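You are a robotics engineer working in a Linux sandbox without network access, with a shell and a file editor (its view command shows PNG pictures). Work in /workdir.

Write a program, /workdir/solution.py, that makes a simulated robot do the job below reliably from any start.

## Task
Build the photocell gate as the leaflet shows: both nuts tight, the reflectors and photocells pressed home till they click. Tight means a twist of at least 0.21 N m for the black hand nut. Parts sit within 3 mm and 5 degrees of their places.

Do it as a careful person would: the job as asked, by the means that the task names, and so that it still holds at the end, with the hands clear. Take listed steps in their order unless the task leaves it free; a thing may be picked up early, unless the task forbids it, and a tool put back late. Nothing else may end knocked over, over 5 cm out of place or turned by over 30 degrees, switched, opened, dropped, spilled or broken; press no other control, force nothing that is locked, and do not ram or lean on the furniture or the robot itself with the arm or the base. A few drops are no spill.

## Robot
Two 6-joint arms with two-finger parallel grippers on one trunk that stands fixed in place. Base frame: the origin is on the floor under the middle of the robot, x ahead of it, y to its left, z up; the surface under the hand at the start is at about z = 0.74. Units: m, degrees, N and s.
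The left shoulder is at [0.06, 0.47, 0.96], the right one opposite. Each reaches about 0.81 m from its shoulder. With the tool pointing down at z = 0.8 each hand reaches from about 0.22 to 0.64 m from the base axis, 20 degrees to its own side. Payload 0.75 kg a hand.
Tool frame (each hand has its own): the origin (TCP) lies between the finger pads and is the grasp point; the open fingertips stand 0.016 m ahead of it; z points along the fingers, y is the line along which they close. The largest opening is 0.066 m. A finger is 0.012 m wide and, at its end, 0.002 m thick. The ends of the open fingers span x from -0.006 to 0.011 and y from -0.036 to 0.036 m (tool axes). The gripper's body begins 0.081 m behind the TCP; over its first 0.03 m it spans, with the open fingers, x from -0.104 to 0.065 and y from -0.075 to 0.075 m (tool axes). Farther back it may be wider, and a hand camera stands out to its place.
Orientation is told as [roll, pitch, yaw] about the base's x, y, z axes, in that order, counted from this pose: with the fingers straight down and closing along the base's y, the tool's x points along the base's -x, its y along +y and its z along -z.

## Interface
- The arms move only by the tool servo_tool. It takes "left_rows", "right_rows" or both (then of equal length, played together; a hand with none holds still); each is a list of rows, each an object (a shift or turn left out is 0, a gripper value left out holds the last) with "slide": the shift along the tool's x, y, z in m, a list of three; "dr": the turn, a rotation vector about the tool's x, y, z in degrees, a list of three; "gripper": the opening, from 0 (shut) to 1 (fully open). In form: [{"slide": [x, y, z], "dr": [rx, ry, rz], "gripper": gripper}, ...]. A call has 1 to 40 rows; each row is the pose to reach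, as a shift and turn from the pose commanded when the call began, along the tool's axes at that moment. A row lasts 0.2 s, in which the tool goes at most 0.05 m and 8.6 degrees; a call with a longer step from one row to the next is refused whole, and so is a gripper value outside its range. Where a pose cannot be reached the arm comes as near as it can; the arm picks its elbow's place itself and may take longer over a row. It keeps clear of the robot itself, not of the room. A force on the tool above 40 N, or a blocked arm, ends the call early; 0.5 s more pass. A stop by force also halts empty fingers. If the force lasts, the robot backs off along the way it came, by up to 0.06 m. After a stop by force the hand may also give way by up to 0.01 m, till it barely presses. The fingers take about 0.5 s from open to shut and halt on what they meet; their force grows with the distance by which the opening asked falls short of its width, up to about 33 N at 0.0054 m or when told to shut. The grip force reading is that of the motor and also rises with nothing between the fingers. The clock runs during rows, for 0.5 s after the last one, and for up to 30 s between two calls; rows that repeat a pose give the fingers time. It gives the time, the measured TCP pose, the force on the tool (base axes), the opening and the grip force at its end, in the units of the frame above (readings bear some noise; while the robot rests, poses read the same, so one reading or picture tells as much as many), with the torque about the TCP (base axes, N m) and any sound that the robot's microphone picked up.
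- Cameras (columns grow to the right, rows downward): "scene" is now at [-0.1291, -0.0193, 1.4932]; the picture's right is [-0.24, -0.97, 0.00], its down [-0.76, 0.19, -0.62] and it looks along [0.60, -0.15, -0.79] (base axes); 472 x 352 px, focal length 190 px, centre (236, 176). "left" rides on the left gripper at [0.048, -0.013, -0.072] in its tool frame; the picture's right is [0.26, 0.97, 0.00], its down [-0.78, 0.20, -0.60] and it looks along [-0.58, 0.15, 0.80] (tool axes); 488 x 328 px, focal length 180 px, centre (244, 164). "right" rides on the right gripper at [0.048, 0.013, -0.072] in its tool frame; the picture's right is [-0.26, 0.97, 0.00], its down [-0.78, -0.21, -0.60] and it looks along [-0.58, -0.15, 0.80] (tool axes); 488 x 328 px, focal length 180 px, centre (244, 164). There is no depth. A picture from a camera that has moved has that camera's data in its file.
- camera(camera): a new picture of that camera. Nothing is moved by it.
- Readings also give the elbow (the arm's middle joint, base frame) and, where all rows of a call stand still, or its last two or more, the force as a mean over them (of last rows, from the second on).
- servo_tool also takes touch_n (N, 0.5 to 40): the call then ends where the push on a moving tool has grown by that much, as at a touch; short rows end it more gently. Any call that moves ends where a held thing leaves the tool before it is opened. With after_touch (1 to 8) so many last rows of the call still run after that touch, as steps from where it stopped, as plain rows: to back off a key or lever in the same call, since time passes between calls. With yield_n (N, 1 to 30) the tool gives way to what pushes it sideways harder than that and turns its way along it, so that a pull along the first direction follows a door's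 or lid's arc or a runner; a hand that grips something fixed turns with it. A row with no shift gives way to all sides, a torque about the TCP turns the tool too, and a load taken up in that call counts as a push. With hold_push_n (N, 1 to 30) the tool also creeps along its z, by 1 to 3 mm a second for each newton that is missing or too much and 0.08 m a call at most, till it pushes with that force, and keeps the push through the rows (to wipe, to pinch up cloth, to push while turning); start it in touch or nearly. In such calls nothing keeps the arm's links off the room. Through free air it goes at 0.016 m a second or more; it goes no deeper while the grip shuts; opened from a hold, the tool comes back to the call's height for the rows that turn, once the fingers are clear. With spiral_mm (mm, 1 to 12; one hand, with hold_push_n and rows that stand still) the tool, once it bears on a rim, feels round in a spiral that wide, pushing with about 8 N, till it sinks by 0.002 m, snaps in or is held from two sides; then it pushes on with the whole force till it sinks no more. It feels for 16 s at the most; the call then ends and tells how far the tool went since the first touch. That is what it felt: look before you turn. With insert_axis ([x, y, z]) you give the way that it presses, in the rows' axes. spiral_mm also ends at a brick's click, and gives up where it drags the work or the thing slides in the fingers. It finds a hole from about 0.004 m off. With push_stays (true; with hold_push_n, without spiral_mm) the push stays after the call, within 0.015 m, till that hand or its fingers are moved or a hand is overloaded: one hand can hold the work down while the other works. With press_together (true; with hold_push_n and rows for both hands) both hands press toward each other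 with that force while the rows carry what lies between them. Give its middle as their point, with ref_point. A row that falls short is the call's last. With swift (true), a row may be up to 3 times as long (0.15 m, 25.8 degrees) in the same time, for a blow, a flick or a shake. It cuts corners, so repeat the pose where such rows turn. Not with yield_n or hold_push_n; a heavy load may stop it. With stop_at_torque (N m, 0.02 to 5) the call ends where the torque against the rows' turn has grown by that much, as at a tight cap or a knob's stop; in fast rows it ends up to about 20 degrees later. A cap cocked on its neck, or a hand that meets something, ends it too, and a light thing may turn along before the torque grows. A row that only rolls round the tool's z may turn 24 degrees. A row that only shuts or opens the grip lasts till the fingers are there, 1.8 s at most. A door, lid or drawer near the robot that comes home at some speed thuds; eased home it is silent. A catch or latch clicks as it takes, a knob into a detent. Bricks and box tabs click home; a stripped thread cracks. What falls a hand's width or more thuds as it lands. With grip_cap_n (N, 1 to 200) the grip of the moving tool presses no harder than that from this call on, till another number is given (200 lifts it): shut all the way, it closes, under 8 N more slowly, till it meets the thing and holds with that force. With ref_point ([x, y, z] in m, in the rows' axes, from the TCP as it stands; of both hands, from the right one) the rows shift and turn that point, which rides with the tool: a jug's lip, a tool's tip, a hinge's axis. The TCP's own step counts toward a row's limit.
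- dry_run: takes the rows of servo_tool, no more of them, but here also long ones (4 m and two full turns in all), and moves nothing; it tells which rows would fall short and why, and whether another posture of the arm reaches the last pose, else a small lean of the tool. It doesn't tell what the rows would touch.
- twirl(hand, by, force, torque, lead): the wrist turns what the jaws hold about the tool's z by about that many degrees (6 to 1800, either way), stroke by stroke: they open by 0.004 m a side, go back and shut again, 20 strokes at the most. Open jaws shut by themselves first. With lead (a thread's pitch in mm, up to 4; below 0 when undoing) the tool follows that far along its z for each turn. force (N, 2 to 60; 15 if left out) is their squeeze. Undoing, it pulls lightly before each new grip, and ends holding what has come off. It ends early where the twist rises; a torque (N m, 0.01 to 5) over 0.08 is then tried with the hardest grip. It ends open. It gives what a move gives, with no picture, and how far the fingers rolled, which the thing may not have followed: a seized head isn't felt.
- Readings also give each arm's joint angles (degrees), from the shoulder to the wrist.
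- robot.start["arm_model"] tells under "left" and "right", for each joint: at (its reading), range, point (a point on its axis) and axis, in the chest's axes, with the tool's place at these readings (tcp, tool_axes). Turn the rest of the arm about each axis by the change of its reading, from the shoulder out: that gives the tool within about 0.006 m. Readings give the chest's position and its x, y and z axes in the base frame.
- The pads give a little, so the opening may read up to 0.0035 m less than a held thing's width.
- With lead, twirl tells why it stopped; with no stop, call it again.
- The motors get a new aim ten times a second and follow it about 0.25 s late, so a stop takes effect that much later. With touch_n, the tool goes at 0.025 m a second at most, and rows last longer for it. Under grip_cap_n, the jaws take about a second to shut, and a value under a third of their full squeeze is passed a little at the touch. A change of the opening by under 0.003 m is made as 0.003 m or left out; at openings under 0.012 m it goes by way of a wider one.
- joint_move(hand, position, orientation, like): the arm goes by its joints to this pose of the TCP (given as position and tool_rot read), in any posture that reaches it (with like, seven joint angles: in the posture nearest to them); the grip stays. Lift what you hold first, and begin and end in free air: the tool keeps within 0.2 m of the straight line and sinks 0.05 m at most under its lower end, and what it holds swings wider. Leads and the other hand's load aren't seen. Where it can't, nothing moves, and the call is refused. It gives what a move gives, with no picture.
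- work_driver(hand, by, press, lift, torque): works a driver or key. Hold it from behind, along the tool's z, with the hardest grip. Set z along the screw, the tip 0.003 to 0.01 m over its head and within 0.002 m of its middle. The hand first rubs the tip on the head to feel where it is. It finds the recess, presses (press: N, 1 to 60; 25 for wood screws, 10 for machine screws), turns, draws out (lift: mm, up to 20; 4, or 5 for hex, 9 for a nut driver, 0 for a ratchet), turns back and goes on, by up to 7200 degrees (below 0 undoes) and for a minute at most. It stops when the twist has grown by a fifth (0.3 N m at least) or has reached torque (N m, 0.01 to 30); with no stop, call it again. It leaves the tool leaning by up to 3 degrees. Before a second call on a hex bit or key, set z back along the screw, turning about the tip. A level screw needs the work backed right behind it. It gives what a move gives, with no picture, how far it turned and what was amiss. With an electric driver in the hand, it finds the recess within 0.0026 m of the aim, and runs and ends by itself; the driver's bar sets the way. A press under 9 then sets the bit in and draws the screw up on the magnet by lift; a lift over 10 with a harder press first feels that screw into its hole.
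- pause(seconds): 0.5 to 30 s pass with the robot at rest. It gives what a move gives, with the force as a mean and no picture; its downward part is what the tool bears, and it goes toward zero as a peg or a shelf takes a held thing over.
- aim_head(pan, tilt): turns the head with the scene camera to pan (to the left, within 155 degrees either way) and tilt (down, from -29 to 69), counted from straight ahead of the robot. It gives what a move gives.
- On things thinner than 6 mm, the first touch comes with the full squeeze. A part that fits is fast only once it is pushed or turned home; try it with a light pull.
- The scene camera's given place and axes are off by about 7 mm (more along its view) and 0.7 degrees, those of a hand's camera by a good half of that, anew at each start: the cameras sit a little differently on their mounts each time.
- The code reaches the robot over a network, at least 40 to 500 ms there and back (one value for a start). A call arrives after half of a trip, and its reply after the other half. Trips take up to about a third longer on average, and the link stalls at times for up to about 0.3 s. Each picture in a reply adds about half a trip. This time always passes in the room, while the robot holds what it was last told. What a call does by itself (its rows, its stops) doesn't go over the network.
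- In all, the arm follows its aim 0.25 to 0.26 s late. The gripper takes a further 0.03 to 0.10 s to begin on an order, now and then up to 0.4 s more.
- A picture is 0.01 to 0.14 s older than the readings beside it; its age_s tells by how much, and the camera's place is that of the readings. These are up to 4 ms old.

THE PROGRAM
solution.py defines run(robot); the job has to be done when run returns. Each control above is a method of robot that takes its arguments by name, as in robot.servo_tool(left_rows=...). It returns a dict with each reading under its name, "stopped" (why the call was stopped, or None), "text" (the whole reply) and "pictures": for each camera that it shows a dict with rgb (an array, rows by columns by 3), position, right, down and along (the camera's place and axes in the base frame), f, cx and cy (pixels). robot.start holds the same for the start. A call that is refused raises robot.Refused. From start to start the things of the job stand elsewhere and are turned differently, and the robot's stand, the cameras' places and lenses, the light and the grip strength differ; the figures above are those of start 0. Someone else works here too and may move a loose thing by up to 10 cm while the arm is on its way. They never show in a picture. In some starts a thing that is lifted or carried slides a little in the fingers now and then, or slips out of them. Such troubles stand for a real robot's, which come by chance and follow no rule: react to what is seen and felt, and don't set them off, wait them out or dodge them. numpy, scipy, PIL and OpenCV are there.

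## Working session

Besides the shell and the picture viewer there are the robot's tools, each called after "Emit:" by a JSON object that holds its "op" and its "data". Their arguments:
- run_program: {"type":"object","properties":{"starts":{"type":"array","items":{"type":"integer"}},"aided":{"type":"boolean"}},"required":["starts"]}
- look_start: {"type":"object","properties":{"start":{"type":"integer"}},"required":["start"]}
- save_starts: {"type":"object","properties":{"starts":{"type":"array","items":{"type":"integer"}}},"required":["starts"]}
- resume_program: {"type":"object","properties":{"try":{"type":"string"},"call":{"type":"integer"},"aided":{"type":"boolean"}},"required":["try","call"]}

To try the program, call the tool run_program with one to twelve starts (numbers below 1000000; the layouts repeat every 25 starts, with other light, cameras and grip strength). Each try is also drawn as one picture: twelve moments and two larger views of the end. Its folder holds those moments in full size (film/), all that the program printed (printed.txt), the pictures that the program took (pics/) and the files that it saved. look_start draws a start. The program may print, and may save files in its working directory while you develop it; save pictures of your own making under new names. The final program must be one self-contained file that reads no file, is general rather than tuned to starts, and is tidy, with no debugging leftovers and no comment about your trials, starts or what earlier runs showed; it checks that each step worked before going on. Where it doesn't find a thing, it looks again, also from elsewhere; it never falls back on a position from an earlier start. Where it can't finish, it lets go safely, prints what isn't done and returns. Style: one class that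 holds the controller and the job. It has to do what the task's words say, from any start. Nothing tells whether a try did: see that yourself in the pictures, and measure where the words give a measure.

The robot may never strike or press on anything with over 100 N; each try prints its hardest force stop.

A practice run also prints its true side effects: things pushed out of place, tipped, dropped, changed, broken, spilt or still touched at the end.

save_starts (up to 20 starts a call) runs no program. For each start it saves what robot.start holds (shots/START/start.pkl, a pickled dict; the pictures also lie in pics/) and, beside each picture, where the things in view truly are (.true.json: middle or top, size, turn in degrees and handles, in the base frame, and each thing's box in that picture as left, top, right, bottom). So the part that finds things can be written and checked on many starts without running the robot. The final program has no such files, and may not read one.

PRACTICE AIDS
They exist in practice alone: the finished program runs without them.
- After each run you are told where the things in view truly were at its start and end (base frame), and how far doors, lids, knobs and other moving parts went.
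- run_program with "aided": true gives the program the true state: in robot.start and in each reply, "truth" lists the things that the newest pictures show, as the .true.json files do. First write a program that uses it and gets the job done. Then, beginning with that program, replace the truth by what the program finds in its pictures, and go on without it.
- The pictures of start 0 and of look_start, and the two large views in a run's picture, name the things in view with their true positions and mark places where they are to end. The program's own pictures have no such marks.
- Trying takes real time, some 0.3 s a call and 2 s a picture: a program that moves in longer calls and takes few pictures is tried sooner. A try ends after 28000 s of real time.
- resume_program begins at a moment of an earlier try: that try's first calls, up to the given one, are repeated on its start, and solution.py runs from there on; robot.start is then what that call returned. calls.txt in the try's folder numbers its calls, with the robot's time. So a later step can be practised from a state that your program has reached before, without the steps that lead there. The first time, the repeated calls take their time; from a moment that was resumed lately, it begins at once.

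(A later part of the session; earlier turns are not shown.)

Emit:
{"op": "run_program", "data": {"starts": [0,1,2,4,6,7], "aided": true}}

```text
start 0: the program ran to its end; ended at 1795 s after 886 calls; force stops 0; side effects: none; picture: runs/022_start0/film.png
truly, at the start (base frame, m): gate base middle [0.47, 0.025, 0.759], turned -90.0 degrees; gate post middle [0.56, 0.296, 0.816], turned -90.0 degrees; guide block middle [0.344, 0.085, 0.755], turned 110.0 degrees; gate post middle [0.56, 0.244, 0.816], turned -90.0 degrees; guide block middle [0.338, 0.197, 0.755], turned 171.0 degrees; cross bar middle [0.61, 0.054, 0.747], turned 77.0 degrees; black hand nut middle [0.634, -0.267, 0.748], turned -156.0 degrees; black hand nut middle [0.455, -0.165, 0.748], turned -64.0 degrees; barrel photocell middle [0.253, -0.245, 0.783], turned 68.0 degrees; reflector middle [0.305, -0.222, 0.747], turned -148.0 degrees; barrel photocell middle [0.509, -0.33, 0.783], turned 133.0 degrees; reflector middle [0.312, -0.319, 0.747], turned -96.0 degrees; barrel photocell middle [0.562, -0.318, 0.783], turned -153.0 degrees; reflector middle [0.341, -0.006, 0.747], turned -111.0 degrees
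truly, at the end (base frame, m): gate base middle [0.381, 0.372, 0.759], turned -78.0 degrees; gate post middle [0.358, 0.478, 0.825], turned -80.0 degrees; guide block middle [0.404, 0.267, 0.793], turned 100.0 degrees; gate post middle [0.404, 0.267, 0.825], turned 10.0 degrees; guide block middle [0.358, 0.478, 0.793], turned -80.0 degrees; cross bar middle [0.38, 0.372, 0.875], turned -78.0 degrees; black hand nut middle [0.358, 0.478, 0.891], turned -63.0 degrees; black hand nut middle [0.404, 0.267, 0.891], turned -74.0 degrees; barrel photocell middle [0.391, 0.321, 0.885], turned 119.0 degrees; reflector middle [0.381, 0.372, 0.761], turned -45.0 degrees; barrel photocell middle [0.38, 0.372, 0.885], turned -125.0 degrees; reflector middle [0.37, 0.423, 0.761], turned -11.0 degrees; barrel photocell middle [0.369, 0.423, 0.885], turned -89.0 degrees; reflector middle [0.392, 0.322, 0.761], turned -69.0 degrees
1.9 -0.3  0.3  0.5  1.2 -0. ] 0.64 0.83
[800 1636s]   put at (340,20,740 y45 t0) now (338,18,740 y45 t0) 0.66 0.84
[800 1636s] pick left photocell (338,18,740 y45 t0) lean 0
[809 1659s]   SLID photocell [-2.1  0.1  0.2 -0.7  0.6  0.1] 1 0.69 0.79
[809 1659s]   holds 16.4 in hand off [-2.   0.1 -0.7 -0.7  0.6  0.1] 0.69 0.79
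[813 1670s]     settle 0 [-0.   0.5 -1.3] -> [-0.   0.5 -1.3]
[813 1670s]   lined up [0. 0.] photocell est [ -0.7   0.4 189.9] z-axis [ 0.2 -0.2] yaw -14.7 fit 0.73 0.40 0.69 TRUE [  1.6   2.7 193. ] tilt 1 yaw 44
[817 1675s]   feel_in True sunk 9.1
[819 1679s]     bear 12 w 0 moved [-1.5 -0.7 -2.7] foot [ -2.1   1.3 101. ] [3.2, -2.2, 5.4]
  [820] servo_tool: heard: snap
[820 1680s]     bear 20 w 0 moved [ 0.4 -0.1 -1.1] foot [-2.3  0.9 99.9] [4.0, -1.4, 18.1]
[821 1681s]     bear 0 w 0 moved [ 0.2 -0.2  0.1] foot [ -2.5   0.7 100. ] [3.9, -1.4, -3.8]
[821 1681s]   press_home True sunk 42.2
[825 1686s]   accept? photocell est [ -0.4   0.2 143.7] z-axis [0.1 0.1] yaw -0.5 fit 0.73 0.50 0.65 TRUE [  0.2   1.  145. ] tilt 0 yaw 43
[825 1686s] DONE photocell 0
[826 1688s] checkpoint photocell52_826
[826 1688s] pick right photocell (572,-312,740 y-1 t0) lean 0
[838 1708s]   holds 16.6 in hand off [-1.  -0.3  0.6 -0.3  0.9 -0. ] 0.65 0.74
[845 1722s]   put at (340,20,740 y0 t0) now (339,19,740 y-1 t0) 0.59 0.61
[845 1722s] pick left photocell (339,19,740 y-1 t0) lean 0
Setback: the fingers did not close well on the photocell
[859 1752s] checkpoint photocell52_859
[859 1752s] pick left photocell (341,16,739 y-5 t0) lean 0
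[869 1764s]   SLID photocell [-2.4  0.  -0.4  0.6  0.6  0. ] 1 0.71 0.78
[869 1764s]   holds 16.4 in hand off [-2.  -0.   0.   0.6  0.3  0. ] 0.71 0.78
[873 1775s]     settle 0 [ 0.3 -0.1 -0.5] -> [ 0.3 -0.1 -0.5]
[873 1775s]   lined up [0. 0.] photocell est [ 51.9   0.1 189. ] z-axis [ 0.  -0.6] yaw 30.2 fit 0.64 0.36 0.73 TRUE [ 53.6   1.9 193. ] tilt 1 yaw -11
[877 1781s]   feel_in True sunk 8.8
[879 1785s]     bear 12 w 0 moved [-1.8 -0.7 -2.6] foot [ 50.    1.6 100.5] [3.6, -0.5, 3.1]
  [880] servo_tool: heard: snap
[880 1786s]     bear 20 w 0 moved [ 0.3 -0.2 -1.5] foot [49.8  1.4 99. ] [3.8, 0.5, 16.5]
[881 1787s]     bear 0 w 0 moved [ 0.5 -0.2  0. ] foot [49.4  0.9 99. ] [0.5, -0.3, -2.5]
[881 1787s]   press_home True sunk 43.0
[885 1792s]   accept? photocell est [ 51.5  -0.1 143.9] z-axis [0.3 0.6] yaw -0.3 fit 0.73 0.50 0.65 TRUE [ 52.4   1.1 145. ] tilt 0 yaw -11
[885 1792s] DONE photocell 52
[886 1795s] LEFT []

start 1: the program ran to its end; ended at 1916 s after 856 calls; force stops 0; side effects: none; picture: runs/022_start1/film.png
truly, at the start (base frame, m): gate base middle [0.422, 0.052, 0.759], turned 20.0 degrees; gate post middle [0.56, 0.296, 0.816], turned -90.0 degrees; guide block middle [0.349, 0.241, 0.755], turned 87.0 degrees; gate post middle [0.56, 0.244, 0.816], turned -90.0 degrees; guide block middle [0.637, 0.348, 0.755], turned -159.0 degrees; cross bar middle [0.621, 0.037, 0.747], turned -82.0 degrees; black hand nut middle [0.417, -0.077, 0.748], turned 77.0 degrees; black hand nut middle [0.632, -0.378, 0.748], turned -100.0 degrees; barrel photocell middle [0.279, -0.337, 0.783], turned -83.0 degrees; reflector middle [0.712, -0.31, 0.747], turned 20.0 degrees; barrel photocell middle [0.374, -0.136, 0.783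], turned 121.0 degrees; reflector middle [0.256, -0.17, 0.747], turned 51.0 degrees; barrel photocell middle [0.661, -0.349, 0.753], turned 92.0 degrees; reflector middle [0.473, -0.307, 0.747], turned 8.0 degrees
truly, at the end (base frame, m): gate base middle [0.34, 0.276, 0.759], turned 89.0 degrees; gate post middle [0.338, 0.168, 0.825], turned 176.0 degrees; guide block middle [0.338, 0.168, 0.793], turned 87.0 degrees; gate post middle [0.343, 0.384, 0.825], turned -3.0 degrees; guide block middle [0.343, 0.384, 0.793], turned -93.0 degrees; cross bar middle [0.341, 0.275, 0.875], turned -91.0 degrees; black hand nut middle [0.343, 0.384, 0.891], turned 131.0 degrees; black hand nut middle [0.338, 0.168, 0.891], turned -151.0 degrees; barrel photocell middle [0.341, 0.275, 0.885], turned -34.0 degrees; reflector middle [0.339, 0.224, 0.761], turned 64.0 degrees; barrel photocell middle [0.342, 0.327, 0.885], turned 165.0 degrees; reflector middle [0.342, 0.328, 0.761], turned 81.0 degrees; barrel photocell middle [0.662, -0.352, 0.752], turned 92.0 degrees; reflector middle [0.34, 0.276, 0.761], turned 82.0 degrees
 [-0. -0. -0.  0.  0.  0.] 3 0.52 0.09
[804 1820s]   SLID photocell [-0. -0. -0.  0.  0.  0.] 3 0.44 0.50
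[806 1825s]     settle 2 [-0.1 -1.1 -2.4] -> [-0.4 -0.  -1.5]
[806 1825s]   lined up [0. 0.] photocell est [  0.2   0.5 190. ] z-axis [-0.2 -0.2] yaw 45.0 fit 0.44 0.50 0.84 TRUE [ -2.  -0. 194.] tilt 1 yaw -33
[810 1830s]   feel_in True sunk 9.9
[812 1834s]     bear 12 w 0 moved [-1.1  0.1 -2.6] foot [  0.5  -1.1 100.8] [1.5, -2.2, 5.2]
  [813] servo_tool: heard: snap
[813 1836s]     bear 20 w 0 moved [ 0.4 -0.5 -1.2] foot [ 1.  -0.7 99.6] [4.1, -3.0, 17.2]
[814 1837s]     bear 0 w 0 moved [ 0.1 -0.3  0. ] foot [ 1.3 -0.6 99.6] [4.9, -3.9, -3.0]
[814 1837s]   press_home True sunk 42.4
[818 1842s]   accept? photocell est [  0.2   0.5 143.7] z-axis [-0.2 -0.3] yaw 0.1 fit 0.76 0.50 0.65 TRUE [  1.   1. 145.] tilt 0 yaw -33
[818 1842s] DONE photocell 0
[819 1844s] checkpoint photocell52_819
[819 1844s] pick right nut (667,-369,740 y-0 t0) lean 15
Setback: the nut is not where it was
[823 1856s] checkpoint photocell52_823
[823 1856s] pick right nut (667,-369,740 y-0 t0) lean 15
Setback: the nut is not where it was
[826 1861s] checkpoint photocell52_826
[826 1861s] pick right nut (667,-369,740 y-0 t0) lean 15
Setback: the nut is not where it was
[829 1866s] checkpoint photocell52_829
[829 1866s] pick right nut (667,-369,740 y-0 t0) lean 15
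Setback: the nut is not where it was
[832 1871s] checkpoint photocell52_832
[832 1871s] pick right nut (667,-369,740 y-0 t0) lean 15
Setback: the nut is not where it was
[835 1876s] checkpoint photocell52_835
[835 1876s] pick right nut (667,-369,740 y-0 t0) lean 15
Setback: the nut is not where it was
[838 1881s] checkpoint photocell52_838
[838 1881s] pick right nut (667,-369,740 y-0 t0) lean 15
Setback: the nut is not where it was
[841 1886s] checkpoint photocell52_841
[841 1886s] pick right nut (667,-369,740 y-0 t0) lean 15
Setback: the nut is not where it was
[844 1892s] checkpoint photocell52_844
[844 1892s] pick right nut (667,-369,740 y-0 t0) lean 15
Setback: the nut is not where it was
[847 1897s] checkpoint photocell52_847
[847 1897s] pick right nut (667,-369,740 y-0 t0) lean 15
Setback: the nut is not where it was
[850 1902s] checkpoint photocell52_850
[850 1902s] pick right nut (667,-369,740 y-0 t0) lean 15
Setback: the nut is not where it was
[853 1907s] checkpoint photocell52_853
[853 1907s] pick right nut (667,-369,740 y-0 t0) lean 15
Setback: the nut is not where it was
[856 1916s] LEFT [('photocell', 52)]

start 2: the program ran to its end; ended at 2105 s after 1069 calls; force stops 1, the hardest at 43 N; side effects: none; picture: runs/022_start2/film.png
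truly, at the start (base frame, m): gate base middle [0.47, 0.024, 0.759], turned -90.0 degrees; gate post middle [0.56, 0.296, 0.816], turned -90.0 degrees; guide block middle [0.338, 0.329, 0.755], turned 141.0 degrees; gate post middle [0.56, 0.244, 0.816], turned -90.0 degrees; guide block middle [0.514, 0.445, 0.755], turned 93.0 degrees; cross bar middle [0.598, 0.033, 0.747], turned 104.0 degrees; black hand nut middle [0.343, -0.049, 0.748], turned 156.0 degrees; black hand nut middle [0.681, -0.196, 0.748], turned 90.0 degrees; barrel photocell middle [0.377, 0.011, 0.783], turned -43.0 degrees; reflector middle [0.338, 0.101, 0.747], turned 18.0 degrees; barrel photocell middle [0.482, -0.27, 0.783], turned -94.0 degrees; reflector middle [0.511, -0.142, 0.747], turned -179.0 degrees; barrel photocell middle [0.365, -0.238, 0.783], turned 84.0 degrees; reflector middle [0.547, -0.212, 0.747], turned 118.0 degrees
truly, at the end (base frame, m): gate base middle [0.38, 0.339, 0.759], turned -76.0 degrees; gate post middle [0.354, 0.444, 0.825], turned -78.0 degrees; guide block middle [0.354, 0.443, 0.793], turned 102.0 degrees; gate post middle [0.405, 0.234, 0.825], turned -78.0 degrees; guide block middle [0.405, 0.233, 0.793], turned 102.0 degrees; cross bar middle [0.38, 0.338, 0.875], turned 104.0 degrees; black hand nut middle [0.405, 0.234, 0.891], turned -165.0 degrees; black hand nut middle [0.354, 0.444, 0.891], turned 165.0 degrees; barrel photocell middle [0.367, 0.388, 0.885], turned -61.0 degrees; reflector middle [0.392, 0.288, 0.761], turned 47.0 degrees; barrel photocell middle [0.38, 0.338, 0.885], turned -26.0 degrees; reflector middle [0.38, 0.339, 0.761], turned -90.0 degrees; barrel photocell middle [0.392, 0.287, 0.885], turned 134.0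 degrees; reflector middle [0.367, 0.389, 0.761], turned -137.0 degrees
 lined up [0. 0.] photocell est [ 51.4  -0.5 189.6] z-axis [-0.3 -0. ] yaw -0.5 fit 0.63 0.61 0.68 TRUE [ 54.1   2.  193. ] tilt 1 yaw 16
[1014 2012s]     bear 12 w 2 moved [-0.8 -0.6 -0.1] foot [ 51.2  -0.1 140. ] [1.1, -0.8, 9.9]
[1016 2017s]     bear 12 w 3 moved [-0.   0.1 -0.2] foot [ 51.3  -1.1 139.5] [2.2, 0.1, 11.3]
[1017 2018s]   feel_in False sunk 2.9
[1022 2025s]     settle 2 [ 1.2 -1.  -2.1] -> [ 0.1 -0.4 -0.2]
[1022 2025s]   lined up [-0.5  1.9] photocell est [ 53.8   0.2 189.1] z-axis [0.1 0.3] yaw -0.3 fit 0.62 0.66 0.67 TRUE [ 55.3   2.7 194. ] tilt 1 yaw 15
[1025 2032s]     bear 12 w 2 moved [-0.7  0.1  0. ] foot [ 54.5   0.6 139.7] [4.5, -1.1, 11.5]
[1027 2037s]     bear 12 w 3 moved [-0.9 -0.2 -0. ] foot [ 54.2   0.6 139.7] [2.9, -1.1, 12.0]
[1028 2038s]   feel_in False sunk 2.8
[1032 2043s]     settle 1 [ 1.4 -0.5 -2. ] -> [ 0.2 -0.2 -2.2]
[1032 2043s]   lined up [ 0.5 -1.9] photocell est [ 49.3  -0.2 191.1] z-axis [-0.3 -0.6] yaw 0.2 fit 0.64 0.61 0.67 TRUE [ 52.4   3.4 194. ] tilt 0 yaw 15
[1036 2051s]     bear 12 w 2 moved [-2.4 -0.4 -0.1] foot [ 49.5   2.6 139.8] [3.2, -0.5, 12.1]
[1038 2057s]     bear 12 w 3 moved [-1.4 -0.2 -0.1] foot [ 49.6   2.4 139.8] [1.2, -1.3, 9.7]
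[1039 2058s]   feel_in False sunk 2.5
[1046 2067s]     settle 4 [ 1.  -0.2 -1.1] -> [ 0.2 -0.2 -1. ]
[1046 2067s]   lined up [-1.9 -0.5] photocell est [ 51.6   1.9 189.8] z-axis [ 0.1 -0.3] yaw -0.2 fit 0.63 0.66 0.67 TRUE [ 53.8   5.1 193. ] tilt 1 yaw 15
[1050 2076s]     bear 12 w 2 moved [-1.8 -0.4 -0. ] foot [ 51.3   2.6 139.8] [1.8, 0.0, 14.7]
[1052 2081s]     bear 12 w 3 moved [-1.7 -0.2 -0.4] foot [ 51.3   2.7 139.5] [0.6, 0.6, 10.3]
[1053 2082s]   feel_in False sunk 2.5
[1056 2085s]     settle 0 [ 0.4  0.1 -0.7] -> [ 0.4  0.1 -0.7]
[1056 2085s]   lined up [1.9 0.5] photocell est [ 51.6  -1.5 189.5] z-axis [0.4 0.1] yaw -0.2 fit 0.59 0.61 0.66 TRUE [ 52.9   1.2 193. ] tilt 2 yaw 15
[1060 2091s]   feel_in True sunk 9.3
[1062 2094s]     bear 12 w 0 moved [-1.8 -0.7 -2.2] foot [ 49.5   0.2 100.9] [3.0, -1.6, 5.6]
  [1063] servo_tool: heard: snap
[1063 2096s]     bear 20 w 0 moved [-0.3 -0.3 -0.8] foot [ 49.3   0.6 100.1] [5.3, -2.6, 16.1]
[1064 2097s]     bear 0 w 0 moved [ 0.3 -0.3 -0.2] foot [48.9  0.4 99.9] [5.3, -1.7, -4.5]
[1064 2097s]   press_home True sunk 42.5
[1068 2101s]   accept? photocell est [ 51.4  -0.4 143.6] z-axis [-0.  -0.2] yaw -0.6 fit 0.78 0.50 0.64 TRUE [ 50.7   0.8 145. ] tilt 0 yaw 15
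[1068 2101s] DONE photocell 52
[1069 2104s] LEFT []

start 4: the program ran to its end; ended at 2020 s after 924 calls; force stops 0; side effects: none; picture: runs/022_start4/film.png
truly, at the start (base frame, m): gate base middle [0.37, 0.144, 0.759], turned 23.0 degrees; gate post middle [0.56, 0.296, 0.816], turned -90.0 degrees; guide block middle [0.4, 0.343, 0.755], turned 163.0 degrees; gate post middle [0.56, 0.244, 0.816], turned -90.0 degrees; guide block middle [0.652, 0.34, 0.755], turned -174.0 degrees; cross bar middle [0.597, 0.062, 0.747], turned 74.0 degrees; black hand nut middle [0.507, -0.3, 0.748], turned -89.0 degrees; black hand nut middle [0.399, -0.054, 0.748], turned 138.0 degrees; barrel photocell middle [0.643, -0.338, 0.783], turned 94.0 degrees; barrel photocell middle [0.431, -0.233, 0.783], turned 164.0 degrees; reflector middle [0.488, -0.11, 0.747], turned -139.0 degrees; barrel photocell middle [0.506, -0.054, 0.783], turned 93.0 degrees; reflector middle [0.46, -0.179, 0.747], turned -76.0 degrees
truly, at the end (base frame, m): gate base middle [0.363, 0.267, 0.759], turned 61.0 degrees; gate post middle [0.311, 0.173, 0.825], turned -121.0 degrees; guide block middle [0.31, 0.173, 0.793], turned -121.0 degrees; gate post middle [0.415, 0.362, 0.825], turned -31.0 degrees; guide block middle [0.415, 0.362, 0.793], turned -121.0 degrees; cross bar middle [0.363, 0.267, 0.875], turned -119.0 degrees; black hand nut middle [0.311, 0.173, 0.891], turned -48.0 degrees; black hand nut middle [0.415, 0.362, 0.891], turned 133.0 degrees; barrel photocell middle [0.338, 0.221, 0.885], turned 171.0 degrees; reflector middle [0.338, 0.222, 0.761], turned -99.0 degrees; barrel photocell middle [0.388, 0.312, 0.885], turned -131.0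 degrees; reflector middle [0.388, 0.313, 0.761], turned -93.0 degrees; barrel photocell middle [0.363, 0.267, 0.885], turned -163.0 degrees; reflector middle [0.363, 0.267, 0.761], turned -26.0 degrees
   0.   0.1  0.1 -2.9 -0.6] 1 0.77 0.99
[845 1857s]   holds 16.5 in hand off [ 1.2  0.  -0.3  0.1 -2.8 -0.6] 0.77 0.99
[852 1874s]   put at (480,160,740 y114 t0) now (482,159,740 y113 t0) 0.66 0.50
[852 1874s] pick left photocell (482,159,740 y113 t0) lean 0
[860 1892s]   SLID photocell [-2.5 -0.   0.3  1.   1.6  0. ] 1 0.70 0.71
[860 1892s]   holds 16.5 in hand off [-3.3  0.  -0.8  1.   1.4  0. ] 0.70 0.71
[866 1904s]     settle 2 [ 0.1 -1.3 -0.7] -> [ 0.3 -0.2 -0.3]
[866 1904s]   lined up [0. 0.] photocell est [  0.2  -0.3 188.7] z-axis [-0.2  0.2] yaw -29.8 fit 0.72 0.57 0.71 TRUE [ -1.7  -3.2 193. ] tilt 1 yaw -43
[870 1910s]   feel_in True sunk 8.8
[872 1914s]     bear 12 w 0 moved [-1.   0.6 -2.7] foot [  0.6  -0.5 100. ] [5.1, -2.4, 8.8]
  [873] servo_tool: heard: snap
[873 1915s]     bear 20 w 0 moved [ 0.1 -0.6 -0.9] foot [ 1.1 -0.2 99.1] [2.1, -2.0, 19.3]
[874 1916s]     bear 0 w 0 moved [-0.1 -0.4 -0. ] foot [ 1.5 -0.2 99.1] [1.7, -1.5, -3.5]
[874 1916s]   press_home True sunk 42.8
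[878 1922s]   accept? photocell est [  0.2   0.2 143.2] z-axis [-0.2 -0.6] yaw -0.6 fit 0.79 0.50 0.65 TRUE [ -0.   0. 145.] tilt 0 yaw -44
[878 1922s] DONE photocell 0
[879 1924s] checkpoint photocell52_879
[879 1924s] pick right photocell (643,-329,740 y0 t0) lean 10
[890 1945s]   SLID photocell [ 0.3  0.3  2.  -0.3 -0.4  0.1] 1 0.74 0.79
[890 1945s]   holds 16.5 in hand off [ 0.5  0.3  2.4 -0.3 -0.3  0.1] 0.74 0.79
[897 1961s]   put at (340,20,740 y45 t0) now (336,14,740 y46 t0) 0.82 0.79
[897 1961s] pick left photocell (336,14,740 y46 t0) lean 0
[906 1985s]   SLID photocell [-1.6 -0.   0.3  0.   0.4  0. ] 1 0.70 0.80
[906 1985s]   holds 16.5 in hand off [-1.9 -0.   0.3  0.   0.2  0. ] 0.70 0.80
[911 1996s]     settle 1 [ 0. -1. -2.] -> [-0.2 -0.  -1.1]
[911 1996s]   lined up [0. 0.] photocell est [ 52.2   0.1 189.4] z-axis [-0.2  0. ] yaw 14.9 fit 0.78 0.53 0.73 TRUE [ 50.2  -1.9 193. ] tilt 1 yaw 20
[915 2002s]   feel_in True sunk 9.0
[917 2006s]     bear 12 w 0 moved [-0.8  1.3 -2.7] foot [ 53.2  -1.7 100.7] [4.8, -4.1, 6.1]
  [918] servo_tool: heard: snap
[918 2008s]     bear 20 w 0 moved [ 0.2 -0.2 -1. ] foot [53.2 -1.4 99.7] [3.8, -4.0, 18.1]
[919 2009s]     bear 0 w 0 moved [ 0.1 -0.4 -0. ] foot [53.5 -1.2 99.7] [1.7, -2.0, -3.6]
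[919 2009s]   press_home True sunk 42.1
[923 2015s]   accept? photocell est [ 52.2   0.1 143.7] z-axis [ 0.  -0.6] yaw -0.3 fit 0.85 0.50 0.65 TRUE [ 52.4   0.4 145. ] tilt 0 yaw 20
[923 2015s] DONE photocell 52
[924 2020s] LEFT []

start 6: the program ran to its end; ended at 1970 s after 1002 calls; force stops 3, the hardest at 45 N; side effects: none; picture: runs/022_start6/film.png
truly, at the start (base frame, m): gate base middle [0.361, 0.054, 0.759], turned 110.0 degrees; gate post middle [0.56, 0.296, 0.816], turned -90.0 degrees; guide block middle [0.453, 0.293, 0.755], turned -152.0 degrees; gate post middle [0.56, 0.244, 0.816], turned -90.0 degrees; guide block middle [0.506, 0.152, 0.755], turned 107.0 degrees; cross bar middle [0.636, 0.03, 0.747], turned -92.0 degrees; black hand nut middle [0.48, -0.238, 0.748], turned -80.0 degrees; black hand nut middle [0.51, -0.06, 0.748], turned -141.0 degrees; barrel photocell middle [0.66, -0.344, 0.783], turned -30.0 degrees; reflector middle [0.717, -0.302, 0.747], turned -51.0 degrees; barrel photocell middle [0.511, -0.122, 0.783], turned -97.0 degrees; reflector middle [0.536, 0.078, 0.747], turned 114.0 degrees; barrel photocell middle [0.49, -0.366, 0.783], turned -66.0 degrees; reflector middle [0.413, -0.279, 0.747], turned -24.0 degrees
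truly, at the end (base frame, m): gate base middle [0.314, 0.247, 0.759], turned 103.0 degrees; gate post middle [0.288, 0.351, 0.826], turned -78.0 degrees; guide block middle [0.289, 0.351, 0.793], turned -78.0 degrees; gate post middle [0.338, 0.142, 0.826], turned -78.0 degrees; guide block middle [0.339, 0.142, 0.793], turned 102.0 degrees; cross bar middle [0.312, 0.247, 0.875], turned -77.0 degrees; black hand nut middle [0.287, 0.351, 0.891], turned -79.0 degrees; black hand nut middle [0.337, 0.142, 0.891], turned -176.0 degrees; barrel photocell middle [0.299, 0.297, 0.886], turned 43.0 degrees; reflector middle [0.302, 0.297, 0.761], turned 35.0 degrees; barrel photocell middle [0.312, 0.247, 0.886], turned -125.0 degrees; reflector middle [0.326, 0.196, 0.761], turned 110.0 degrees; barrel photocell middle [0.324, 0.196, 0.886], turned -5.0 degrees; reflector middle [0.314, 0.247, 0.761], turned 34.0 degrees
s]     bear 20 w 0 moved [-0.  -1.1 -1.9] foot [-1.1  0.9 99.1] [5.2, -5.1, 16.2]
[908 1816s]     bear 0 w 0 moved [0.4 0.  0.2] foot [-1.2  0.6 99.3] [3.8, -3.2, -2.6]
[908 1816s]   press_home True sunk 42.9
[912 1821s]   accept? photocell est [ -0.4  -0.3 144.3] z-axis [0.2 1.2] yaw -0.5 fit 0.81 0.50 0.69 TRUE [ -0.3   3.1 146. ] tilt 1 yaw 42
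[912 1821s] DONE photocell 0
[913 1823s] checkpoint photocell52_913
[913 1823s] pick right photocell (670,-341,740 y5 t0) lean 15
[924 1843s]     settle 5 [ 3.7 -4.1  6.4] -> [ 2.9 -1.2  6. ]
Setback: the fingers did not close well on the photocell
[929 1850s] checkpoint photocell52_929
[929 1850s] pick right photocell (669,-340,740 y5 t0) lean 15
[939 1863s]     settle 5 [2.2 1.7 8.1] -> [ 1.7 -1.3  5.7]
Setback: the fingers did not close well on the photocell
[944 1870s] checkpoint photocell52_944
[944 1870s] pick right photocell (668,-340,740 y0 t0) lean 15
[954 1884s]     settle 5 [ 1.2 -0.7  2. ] -> [-0.6  1.2  0.4]
[957 1888s]   holds 16.5 in hand off [-0.1 -0.6  0.2  0.6  0.5 -0.1] 0.65 0.81
[964 1903s]   put at (340,0,740 y44 t0) now (330,-4,740 y46 t0) 0.75 0.71
[964 1903s] pick left photocell (330,-4,740 y46 t0) lean 0
[975 1929s]   holds 16.5 in hand off [ 0.1  0.1 -0.3  1.2  0.3  0.1] 0.71 0.75
[981 1939s]   SLID photocell [-0. -0.  0.  0.  0.  0.] 3 0.56 0.11
[983 1944s]     settle 2 [-1.  -0.2 -2. ] -> [ 0.2 -0.2 -1.7]
[984 1944s]   SLID photocell [  2.3  -0.   26.   -0.1 -10.6  -0. ] 1 0.61 0.50
[986 1947s]     settle 2 [-6.6  3.2 23.4] -> [ 0.2  0.6 -1.1]
[987 1947s]     settle 0 [ 0.5  0.4 -1. ] -> [ 0.5  0.4 -1. ]
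[987 1947s]   lined up [0. 0.] photocell est [ 51.9   0.4 189.6] z-axis [0.2 0.1] yaw -30.4 fit 0.49 0.81 0.90 TRUE [ 48.5   1.1 218. ] tilt 9 yaw 31
[991 1953s]   feel_in True sunk 9.8
[993 1957s]     bear 12 w 0 moved [ 0.1  0.5 -3.4] foot [51.6 -0.8 99.3] [1.9, -1.3, 4.2]
[994 1958s]     bear 20 w 0 moved [-1.3  1.5 -5.9] foot [53.4  0.1 93.4] [1.5, -0.3, 11.0]
[995 1959s]     bear 27 w 0 moved [-2.5  1.3 -9.2] foot [55.2  2.3 84.2] [2.2, -2.6, 10.9]
[996 1960s]     bear 33 w 0 moved [-1.6  1.1 -9.5] foot [56.7  3.7 74.8] [0.9, 0.1, 18.1]
  [997] servo_tool: heard: snap
[997 1961s]     bear 0 w 0 moved [0.3 0.2 0. ] foot [56.8  3.3 74.8] [-1.4, 1.5, -3.0]
[997 1961s]   press_home True sunk 67.3
[1001 1966s]   accept? photocell est [ 51.6   0.3 143.6] z-axis [0.5 0.9] yaw 0.0 fit 0.85 0.50 0.81 TRUE [ 52.1   3.4 146. ] tilt 1 yaw 30
[1001 1966s] DONE photocell 52
[1002 1970s] LEFT []

start 7: the program ran to its end; ended at 2193 s after 1047 calls; force stops 0; side effects: none; picture: runs/022_start7/film.png
truly, at the start (base frame, m): gate base middle [0.459, 0.075, 0.759], turned 80.0 degrees; gate post middle [0.56, 0.296, 0.816], turned -90.0 degrees; guide block middle [0.54, 0.377, 0.755], turned -99.0 degrees; gate post middle [0.56, 0.244, 0.816], turned -90.0 degrees; guide block middle [0.269, 0.205, 0.755], turned -109.0 degrees; cross bar middle [0.587, 0.082, 0.747], turned -88.0 degrees; black hand nut middle [0.431, -0.359, 0.748], turned 105.0 degrees; black hand nut middle [0.359, -0.198, 0.748], turned -45.0 degrees; barrel photocell middle [0.546, -0.164, 0.783], turned 9.0 degrees; reflector middle [0.42, -0.207, 0.747], turned 99.0 degrees; barrel photocell middle [0.623, -0.225, 0.783], turned -114.0 degrees; reflector middle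 [0.488, -0.265, 0.747], turned 99.0 degrees; barrel photocell middle [0.743, -0.183, 0.783], turned -166.0 degrees; reflector middle [0.289, -0.297, 0.747], turned 69.0 degrees
truly, at the end (base frame, m): gate base middle [0.357, 0.35, 0.759], turned 107.0 degrees; gate post middle [0.326, 0.453, 0.825], turned -76.0 degrees; guide block middle [0.326, 0.453, 0.793], turned -76.0 degrees; gate post middle [0.389, 0.247, 0.825], turned -76.0 degrees; guide block middle [0.388, 0.246, 0.793], turned -76.0 degrees; cross bar middle [0.357, 0.35, 0.875], turned -73.0 degrees; black hand nut middle [0.326, 0.453, 0.891], turned 103.0 degrees; black hand nut middle [0.389, 0.247, 0.891], turned -61.0 degrees; barrel photocell middle [0.372, 0.301, 0.885], turned 106.0 degrees; reflector middle [0.372, 0.3, 0.761], turned 160.0 degrees; barrel photocell middle [0.342, 0.4, 0.885], turned -1.0 degrees; reflector middle [0.342, 0.4, 0.761], turned 161.0 degrees; barrel photocell middle [0.357, 0.35, 0.885], turned -123.0 degrees; reflector middle [0.357, 0.35, 0.761], turned 130.0 degrees
 pick right photocell (616,-239,740 y-0 t0) lean 5
Setback: the photocell is not where it was
[861 1745s] search ['photocell']
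[863 1748s] searched [] bas(356,340,741 y106 t0)t2 pho(616,-239,740 y-0 t0)t1
[864 1749s] checkpoint photocell52_864
[864 1749s] pick right photocell (616,-239,740 y-0 t0) lean 5
Setback: the photocell is not where it was
[866 1752s] search ['photocell']
[892 1821s] searched [] bas(356,340,741 y106 t0)t3 pho(616,-239,740 y-0 t0)t1
[893 1823s] checkpoint photocell52_893
[893 1823s] pick right photocell (616,-239,740 y-0 t0) lean 10
Setback: the photocell is not where it was
[895 1826s] search ['photocell']
[897 1829s] searched [] bas(356,340,741 y106 t0)t3 pho(616,-239,740 y-0 t0)t1
[898 1830s] checkpoint photocell52_898
[898 1830s] pick right photocell (616,-239,740 y-0 t0) lean 5
Setback: the photocell is not where it was
[900 1833s] search ['photocell']
[997 2103s] searched [] bas(358,340,741 y106 t0)t2 nut(608,-236,755 y72 t90)t2 pho(616,-240,740 y-0 t0)t1
[998 2105s] checkpoint photocell52_998
[998 2105s] pick right photocell (616,-240,740 y-0 t0) lean 5
[1008 2118s]     settle 5 [-0.7  2.7  0.2] -> [-2.3  0.9 -2.2]
[1011 2122s]   SLID photocell [-1.1  0.4  1.3 -0.1  0.4  0. ] 1 0.63 0.58
[1011 2122s]   holds 16.6 in hand off [ 1.5  0.4  3.3 -0.1  0.5  0. ] 0.63 0.58
[1018 2136s]   put at (340,20,740 y60 t0) now (336,14,740 y61 t0) 0.65 0.77
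[1018 2136s] pick left photocell (336,14,740 y61 t0) lean 0
[1028 2159s]   SLID photocell [-2.2 -0.3  0.7 -0.5  0.6 -0.1] 1 0.71 0.83
[1028 2159s]   holds 16.6 in hand off [-2.  -0.3 -1.8 -0.5  0.7 -0.1] 0.71 0.83
[1033 2172s]     settle 1 [-0.6  0.3 -2.3] -> [ 0.3  0.1 -1.9]
[1033 2172s]   lined up [0. 0.] photocell est [ 52.    0.9 190.4] z-axis [-0.2 -0.2] yaw -0.1 fit 0.72 0.54 0.71 TRUE [ 54.    2.3 194. ] tilt 1 yaw -18
[1037 2177s]   feel_in True sunk 8.1
[1039 2181s]     bear 12 w 0 moved [-1.4  0.2 -1.8] foot [ 51.1  -0.1 100.7] [4.7, -0.1, 4.2]
[1040 2182s]     bear 20 w 0 moved [ 0.   0.1 -0.4] foot [ 51.2  -0.1 100.3] [5.5, -1.4, 15.7]
  [1041] servo_tool: heard: snap
[1041 2183s]     bear 27 w 0 moved [ 0.6 -0.3 -1.5] foot [50.7 -0.6 98.8] [9.1, -2.6, 23.7]
[1042 2184s]     bear 0 w 0 moved [ 0.7 -0.4  0. ] foot [50.2 -1.2 98.9] [4.4, -0.5, -1.1]
[1042 2184s]   press_home True sunk 43.1
[1046 2190s]   accept? photocell est [ 52.    0.2 143.7] z-axis [0.5 1. ] yaw -0.1 fit 0.79 0.50 0.66 TRUE [ 52.2  -0.3 145. ] tilt 0 yaw -18
[1046 2190s] DONE photocell 52
[1047 2193s] LEFT []
```

```bash
cd /workdir; for s in 0 1 2 4 6 7; do echo "== $s"; grep -E "Setback|stopped|TIGHT|survey|search|feel_in False|press_home False|heard: [^s]|Trace" runs/022_start$s/printed.txt | cut -c1-330 | awk '{k=$0; sub(/^\[[0-9]+ [0-9]+s\]/,"",k); if(k!=p) print; p=k}' | head -34; done
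```

```text
== 0
[27 60s] survey [] bas(479,31,741 y90 t0)t3 pos(569,252,745 y90 t0)t3 pos(569,304,745 y90 t0)t3 bar(619,61,740 y77 t0)t3 blo(346,204,740 y81 t0)t3 blo(351,91,740 y20 t0)t3 ref(313,-217,740 y0 t0)t3 ref(320,-314,740 y-0 t0)t2 ref(349,-0,740 y-0 t0)t3 nut(464,-160,740 y-0 t0)t3 nut(273,-249,740 y-0 t0)t0 nut(539,-345,740 y0 t0)t0 
[120 214s] search ['photocell']
[123 221s] searched [] bas(388,380,741 y102 t0)t3 pos(568,252,745 y90 t0)t3 pos(568,304,745 y90 t0)t3 bar(618,61,739 y77 t0)t3 blo(345,204,740 y81 t0)t3 blo(350,92,740 y20 t0)t3 ref(320,-314,740 y-1 t0)t3 nut(463,-160,740 y1 t0)t3 nut(539,-345,740 y0 t0)t0 pho(518,-325,740 y-1 t0)t3 pho(572,-313,740 y-0 t0)t3 nut(643,-262,740 y0
[163 298s]   feel_in False sunk 0.0
[173 316s]   feel_in False sunk 0.3
[214 384s]   feel_in False sunk 5.1
[229 409s]   feel_in False sunk 5.3
[244 434s]   feel_in False sunk 5.9
[258 456s]   feel_in False sunk 4.7
[273 481s]   feel_in False sunk 5.7
[285 502s]   feel_in False sunk 5.9
[297 523s]   feel_in False sunk 6.7
[313 549s]   feel_in False sunk 7.0
[459 806s]   feel_in False sunk 0.5
[470 826s]   feel_in False sunk 0.9
  [579] servo_tool: stopped in row 23 (left hand): the torque grew by the amount asked; the commanded pose is now the measured one
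[598 1166s]   TIGHT 0.35 [(0.08, 65.8), (0.11, 65.8), (0.07, 65.8), (0.1, 65.8), (0.1, 65.8), (0.33, 28.9), (0.36, 28.9), (0.42, 28.9), (0.4, 28.9), (0.5, 28.9)] grip 0.1
  [696] servo_tool: stopped in row 20 (left hand): the torque grew by the amount asked; the commanded pose is now the measured one
[713 1492s]   TIGHT 0.37 [(0.11, 65.8), (0.12, 65.8), (0.08, 65.8), (0.13, 65.8), (0.12, 65.8), (0.2, 27.4), (0.3, 27.2), (0.33, 27.1), (0.49, 27.1), (0.4, 27.1), (0.55, 27.1)] grip 0.0
Setback: the fingers did not close well on the photocell
== 1
[27 62s] survey ['photocell'] bas(422,47,741 y-160 t0)t3 pos(562,240,745 y90 t0)t3 pos(562,292,745 y90 t0)t3 bar(622,32,740 y98 t0)t3 blo(349,238,740 y-4 t0)t3 blo(639,344,740 y111 t0)t3 ref(255,-175,740 y-0 t0)t3 ref(473,-313,740 y-1 t0)t3 ref(713,-317,740 y-0 t0)t3 nut(417,-82,740 y1 t0)t3 nut(632,-385,740 y-1 t0)t3 nut(287,-3
[27 62s] search ['photocell']
[100 279s] searched [] bas(424,47,741 y-160 t0)t3 pos(564,239,745 y90 t0)t3 pos(565,291,745 y89 t0)t3 bar(624,31,740 y98 t0)t3 blo(352,238,740 y-3 t0)t3 blo(643,343,740 y110 t0)t3 ref(256,-175,740 y-1 t0)t3 ref(473,-313,740 y-1 t0)t3 ref(713,-318,740 y-1 t0)t3 nut(418,-82,740 y1 t0)t3 nut(632,-386,740 y1 t0)t3 nut(286,-348,740 y
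  [546] servo_tool: stopped in row 15 (left hand): the torque grew by the amount asked; the commanded pose is now the measured one
[568 1259s]   TIGHT 0.38 [(0.1, 65.8), (0.09, 65.8), (0.13, 65.8), (0.15, 65.8), (0.17, 65.8), (0.28, 29.0), (0.26, 29.0), (0.34, 28.8), (0.29, 28.6), (0.23, 28.6), (0.21, 28.4), (0.16, 27.3), (0.36, 27.3), (0.5, 27.1), (0.54, 27.1), (0.49, 27.1)] grip 0.1
  [668] servo_tool: stopped in row 19 (left hand): the torque grew by the amount asked; the commanded pose is now the measured one
  [676] servo_tool: stopped in row 3 (left hand): the torque grew by the amount asked; the commanded pose is now the measured one
[693 1622s]   TIGHT 0.36 [(0.13, 66.0), (0.14, 66.0), (0.14, 66.0), (0.15, 66.0), (0.18, 66.0), (0.4, 27.1), (0.43, 27.1), (0.57, 27.1), (0.51, 27.1)] grip 0.0
Setback: the fingers did not close well on the photocell
Setback: the nut is not where it was
== 2
[27 58s] survey [] bas(459,26,741 y90 t0)t3 pos(550,247,745 y90 t0)t3 pos(551,299,745 y89 t0)t3 bar(587,34,740 y104 t0)t3 blo(328,332,740 y50 t0)t2 blo(505,449,740 y3 t0)t2 ref(327,103,740 y-0 t0)t3 ref(500,-140,740 y0 t0)t3 ref(535,-210,740 y0 t0)t3 nut(332,-47,740 y2 t0)t3 nut(670,-195,740 y-0 t0)t3 nut(370,22,740 y1 t0)t0 pho
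  [429] servo_tool: stopped in row 17 (left hand): the torque grew by the amount asked; the commanded pose is now the measured one
  [435] servo_tool: stopped in row 3 (left hand): the torque grew by the amount asked; the commanded pose is now the measured one
  [444] servo_tool: stopped in row 3 (left hand): the torque grew by the amount asked; the commanded pose is now the measured one
  [452] servo_tool: stopped in row 6 (left hand): the torque grew by the amount asked; the commanded pose is now the measured one
  [458] servo_tool: stopped in row 3 (left hand): the torque grew by the amount asked; the commanded pose is now the measured one
  [467] servo_tool: stopped in row 3 (left hand): the torque grew by the amount asked; the commanded pose is now the measured one
  [473] servo_tool: stopped in row 3 (left hand): the torque grew by the amount asked; the commanded pose is now the measured one
  [479] servo_tool: stopped in row 3 (left hand): the torque grew by the amount asked; the commanded pose is now the measured one
  [486] servo_tool: stopped in row 3 (left hand): the torque grew by the amount asked; the commanded pose is now the measured one
  [492] servo_tool: stopped in row 3 (left hand): the torque grew by the amount asked; the commanded pose is now the measured one
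Setback: the nut does not get tight
  [502] servo_tool: stopped in row 3 (left hand): the torque grew by the amount asked; the commanded pose is now the measured one
  [508] servo_tool: stopped in row 3 (left hand): the torque grew by the amount asked; the commanded pose is now the measured one
[525 1023s]   TIGHT 0.45 [(0.07, 66.0), (0.14, 66.0), (0.17, 66.0), (0.12, 66.0), (0.08, 66.0), (0.48, 28.8), (0.58, 28.8), (0.64, 28.8)] grip 0.1
  [631] servo_tool: stopped in row 18 (left hand): the torque grew by the amount asked; the commanded pose is now the measured one
[647 1367s]   TIGHT 0.35 [(0.14, 65.7), (0.08, 65.7), (0.1, 65.7), (0.11, 65.7), (0.12, 65.7), (0.3, 27.9), (0.28, 27.9), (0.4, 27.9), (0.47, 27.9), (0.5, 27.9)] grip 0.1
Setback: the fingers did not close well on the photocell
[699 1438s]   press_home False sunk 63.6
[714 1462s]   press_home False sunk 82.7
  [727] servo_tool: stops so far: 1, the hardest at 43 N | stopped in row 3 (left hand): the force on the tool passed its limit at 43 N (the readings are from after the stop); the commanded pose is now the measured one
[728 1485s]   press_home False sunk 82.4
[742 1511s]   press_home False sunk 81.1
[757 1538s]   press_home False sunk 82.1
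[773 1568s]   press_home False sunk 83.1
[797 1608s]   press_home False sunk 90.4
[816 1644s]   press_home False sunk 90.1
Setback: the photocell does not go on
[844 1700s] search ['photocell']
[846 1703s] searched [] bas(370,341,741 y104 t0)t2 pho(471,-272,740 y3 t0)t3 pho(353,-238,740 y0 t0)t3 pho(454,411,753 y82 t90)t1
[885 1782s]   feel_in False sunk 2.0
[898 1805s]   feel_in False sunk 2.1
[954 1906s]   feel_in False sunk 2.9
[965 1926s]   feel_in False sunk 2.8
== 4
[27 64s] survey [] bas(362,150,741 y-156 t0)t3 pos(550,253,745 y91 t0)t3 pos(549,305,745 y91 t0)t3 bar(589,71,740 y75 t0)t3 blo(389,350,740 y73 t0)t3 ref(518,-351,740 y-0 t0)t3 ref(484,-103,740 y-0 t0)t3 ref(457,-172,740 y0 t0)t3 nut(506,-292,740 y1 t0)t3 nut(394,-48,740 y1 t0)t3 pho(500,-47,740 y-1 t0)t3 blo(641,350,740 y96 t0)
[111 241s]   feel_in False sunk 0.8
[376 756s]   feel_in False sunk 0.4
  [489] servo_tool: stopped in row 18 (left hand): the torque grew by the amount asked; the commanded pose is now the measured one
[513 1121s]   TIGHT 0.36 [(0.12, 65.8), (0.1, 65.8), (0.11, 65.8), (0.07, 65.8), (0.15, 65.8), (0.37, 29.1), (0.36, 29.1), (0.34, 28.8), (0.22, 28.6), (0.26, 28.6), (0.09, 28.0), (0.31, 27.4), (0.46, 27.4), (0.35, 27.2), (0.53, 27.2), (0.54, 27.2)] grip 0.1
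  [612] servo_tool: stopped in row 17 (left hand): the torque grew by the amount asked; the commanded pose is now the measured one
[627 1463s]   TIGHT 0.38 [(0.06, 65.5), (0.12, 65.5), (0.1, 65.5), (0.1, 65.5), (0.07, 65.5), (0.37, 29.1), (0.45, 29.1), (0.42, 29.1), (0.53, 29.1)] grip 0.0
[652 1511s]   feel_in False sunk 3.6
[667 1539s]   feel_in False sunk 3.7
[682 1567s]   feel_in False sunk 3.3
[695 1592s]   feel_in False sunk 3.7
[714 1618s]   press_home False sunk 20.9
[732 1645s]   press_home False sunk 52.4
[749 1674s]   press_home False sunk 48.2
[767 1704s]   press_home False sunk 49.5
[780 1726s]   press_home False sunk 54.4
Setback: the photocell does not go on
[788 1746s] search ['photocell']
[790 1750s] searched [] bas(352,273,741 y-118 t0)t3 pho(429,-226,740 y-0 t0)t3 pho(642,-328,740 y-0 t0)t2 pho(436,209,753 y54 t90)t1
== 6
[27 60s] survey [] bas(372,59,741 y110 t0)t3 pos(573,248,745 y90 t0)t3 pos(574,301,745 y89 t0)t3 bar(649,33,740 y88 t0)t3 blo(466,298,740 y118 t0)t3 blo(519,157,740 y17 t0)t3 ref(423,-276,740 y-0 t0)t3 ref(547,82,740 y1 t0)t3 ref(728,-301,740 y0 t0)t3 pho(495,-362,739 y0 t0)t3 nut(490,-235,740 y-1 t0)t3 nut(521,-56,740 y1 t0)t3 
  [42] servo_tool: stopped in row 3 (left hand): the held thing left the tool; the commanded pose is now the measured one
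Setback: the base slipped out of the fingers
[43 83s] search ['base']
[46 87s] searched [] pos(573,248,745 y90 t0)t3 pos(574,300,745 y90 t0)t3 bar(649,33,740 y88 t0)t3 blo(466,298,740 y118 t0)t3 blo(519,156,740 y17 t0)t3 ref(422,-276,740 y-0 t0)t3 ref(548,82,740 y1 t0)t3 ref(728,-301,740 y1 t0)t3 pho(497,-362,739 y0 t0)t3 nut(490,-235,740 y-0 t0)t3 nut(521,-56,740 y2 t0)t3 pho(522,-119,740 y1 t0)t
Setback: the reflector is not where it was
[172 315s] search ['reflector']
[174 319s] searched [] pos(573,249,745 y90 t0)t3 pos(573,301,745 y89 t0)t3 bar(648,34,740 y88 t0)t3 blo(466,299,739 y118 t0)t3 blo(518,157,740 y17 t0)t3 pho(499,-364,740 y1 t0)t3 nut(489,-234,740 y-1 t0)t3 nut(521,-56,740 y2 t0)t3 pho(522,-118,740 y1 t0)t3 pho(670,-342,740 y5 t0)t3 bas(326,254,741 y103 t0)t2 ref(341,89,740 y0 t0
[309 544s]   feel_in False sunk 1.2
  [472] servo_tool: stopped in row 16 (left hand): the torque grew by the amount asked; the commanded pose is now the measured one
[498 976s]   TIGHT 0.34 [(0.09, 65.7), (0.11, 65.7), (0.13, 65.7), (0.12, 65.7), (0.16, 65.7), (0.22, 29.4), (0.25, 29.0), (0.25, 29.0), (0.22, 28.7), (0.13, 28.1), (0.29, 27.4), (0.37, 27.4), (0.42, 27.1), (0.41, 27.1), (0.48, 27.1), (0.5, 27.1)] grip 0.1
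  [599] servo_tool: stopped in row 22 (left hand): the torque grew by the amount asked; the commanded pose is now the measured one
[631 1323s]   TIGHT 0.34 [(0.11, 65.7), (0.05, 65.7), (0.04, 65.7), (0.06, 65.7), (0.07, 65.7), (0.25, 29.4), (0.18, 29.4), (0.17, 29.4), (0.25, 29.4), (0.21, 29.4), (0.26, 29.4), (0.27, 29.4), (0.39, 29.4), (0.28, 29.0), (0.34, 29.0), (0.23, 29.0), (0.28, 28.7), (0.15, 28.7), (0.07, 28.1), (0.27, 27.4), (0.39, 27.4), (0.36, 27.
[681 1411s]   press_home False sunk 54.7
  [693] servo_tool: stops so far: 1, the hardest at 45 N | stopped in row 3 (left hand): the force on the tool passed its limit at 45 N (the readings are from after the stop); the commanded pose is now the measured one
[694 1432s]   press_home False sunk 61.4
[715 1467s]   press_home False sunk 62.1
  [729] servo_tool: stops so far: 2, the hardest at 45 N | stopped in row 3 (left hand): the force on the tool passed its limit at 41 N (the readings are from after the stop); the commanded pose is now the measured one
[730 1494s]   press_home False sunk 61.2
[745 1522s]   press_home False sunk 62.5
[760 1550s]   press_home False sunk 62.3
[774 1576s]   press_home False sunk 62.9
[792 1607s]   press_home False sunk 62.7
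  [806] servo_tool: stops so far: 3, the hardest at 45 N | stopped in row 3 (left hand): the force on the tool passed its limit at 41 N (the readings are from after the stop); the commanded pose is now the measured one
[807 1635s]   press_home False sunk 61.7
Setback: the photocell does not go on
Setback: the fingers did not close well on the photocell
== 7
[27 57s] survey [] bas(455,63,741 y80 t0)t3 pos(558,232,745 y89 t0)t3 pos(559,284,745 y89 t0)t3 bar(584,69,740 y92 t0)t3 blo(266,196,740 y161 t0)t3 blo(540,365,740 y-9 t0)t3 ref(281,-308,740 y-0 t0)t2 ref(413,-218,740 y0 t0)t3 ref(480,-278,740 y-0 t0)t3 nut(351,-209,740 y1 t0)t2 nut(423,-371,740 y-0 t0)t3 pho(539,-177,740 y-1 t0
  [443] servo_tool: stopped in row 20 (left hand): the torque grew by the amount asked; the commanded pose is now the measured one
[464 904s]   TIGHT 0.38 [(0.1, 65.5), (0.09, 65.5), (0.13, 65.5), (0.07, 65.5), (0.13, 65.5), (0.12, 27.8), (0.29, 27.4), (0.25, 27.4), (0.26, 27.4), (0.33, 27.4), (0.37, 27.1), (0.39, 27.1), (0.44, 27.1), (0.47, 27.1), (0.54, 27.1)] grip 0.0
  [558] servo_tool: stopped in row 26 (left hand): the torque grew by the amount asked; the commanded pose is now the measured one
[577 1233s]   TIGHT 0.35 [(0.16, 65.8), (0.07, 65.8), (0.14, 65.8), (0.15, 65.8), (0.05, 65.8), (0.21, 28.6), (0.02, 27.8), (0.32, 27.4), (0.37, 27.4), (0.37, 27.4), (0.42, 27.4), (0.45, 27.4), (0.52, 27.4)] grip 0.0
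[617 1312s]   feel_in False sunk 3.2
[632 1337s]   feel_in False sunk 2.8
[645 1359s]   feel_in False sunk 3.0
Setback: the photocell is not where it was
[677 1412s] search ['photocell']
[679 1415s] searched [] bas(356,340,741 y106 t0)t3 pho(737,-198,740 y-1 t0)t3 pho(616,-239,740 y-0 t0)t1
Setback: the fingers did not close well on the photocell
[747 1534s]   feel_in False sunk 3.7
[757 1552s]   feel_in False sunk 3.4
[767 1571s]   feel_in False sunk 3.6
[777 1589s]   feel_in False sunk 3.2
Setback: the photocell is not where it was
[800 1624s] search ['photocell']
[802 1628s] searched [] bas(356,340,741 y106 t0)t1 pho(616,-239,740 y-0 t0)t1
Setback: the photocell is not where it was
[805 1632s] search ['photocell']
[807 1635s] searched [] bas(356,340,741 y106 t0)t1 pho(616,-239,740 y-0 t0)t1
Setback: the photocell is not where it was
[810 1639s] search ['photocell']
[812 1642s] searched [] bas(356,340,741 y106 t0)t1 pho(616,-239,740 y-0 t0)t1
Setback: the photocell is not where it was
[815 1646s] search ['photocell']
[817 1648s] searched [] bas(356,340,741 y106 t0)t1 pho(616,-239,740 y-0 t0)t1
Setback: the photocell is not where it was
[820 1653s] search ['photocell']
[824 1658s] searched [] bas(356,340,741 y106 t0)t1 pho(616,-239,740 y-0 t0)t1
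Setback: the photocell is not where it was
[827 1663s] search ['photocell']
[853 1733s] searched [] bas(356,340,741 y106 t0)t2 pho(616,-239,740 y-0 t0)t1
```

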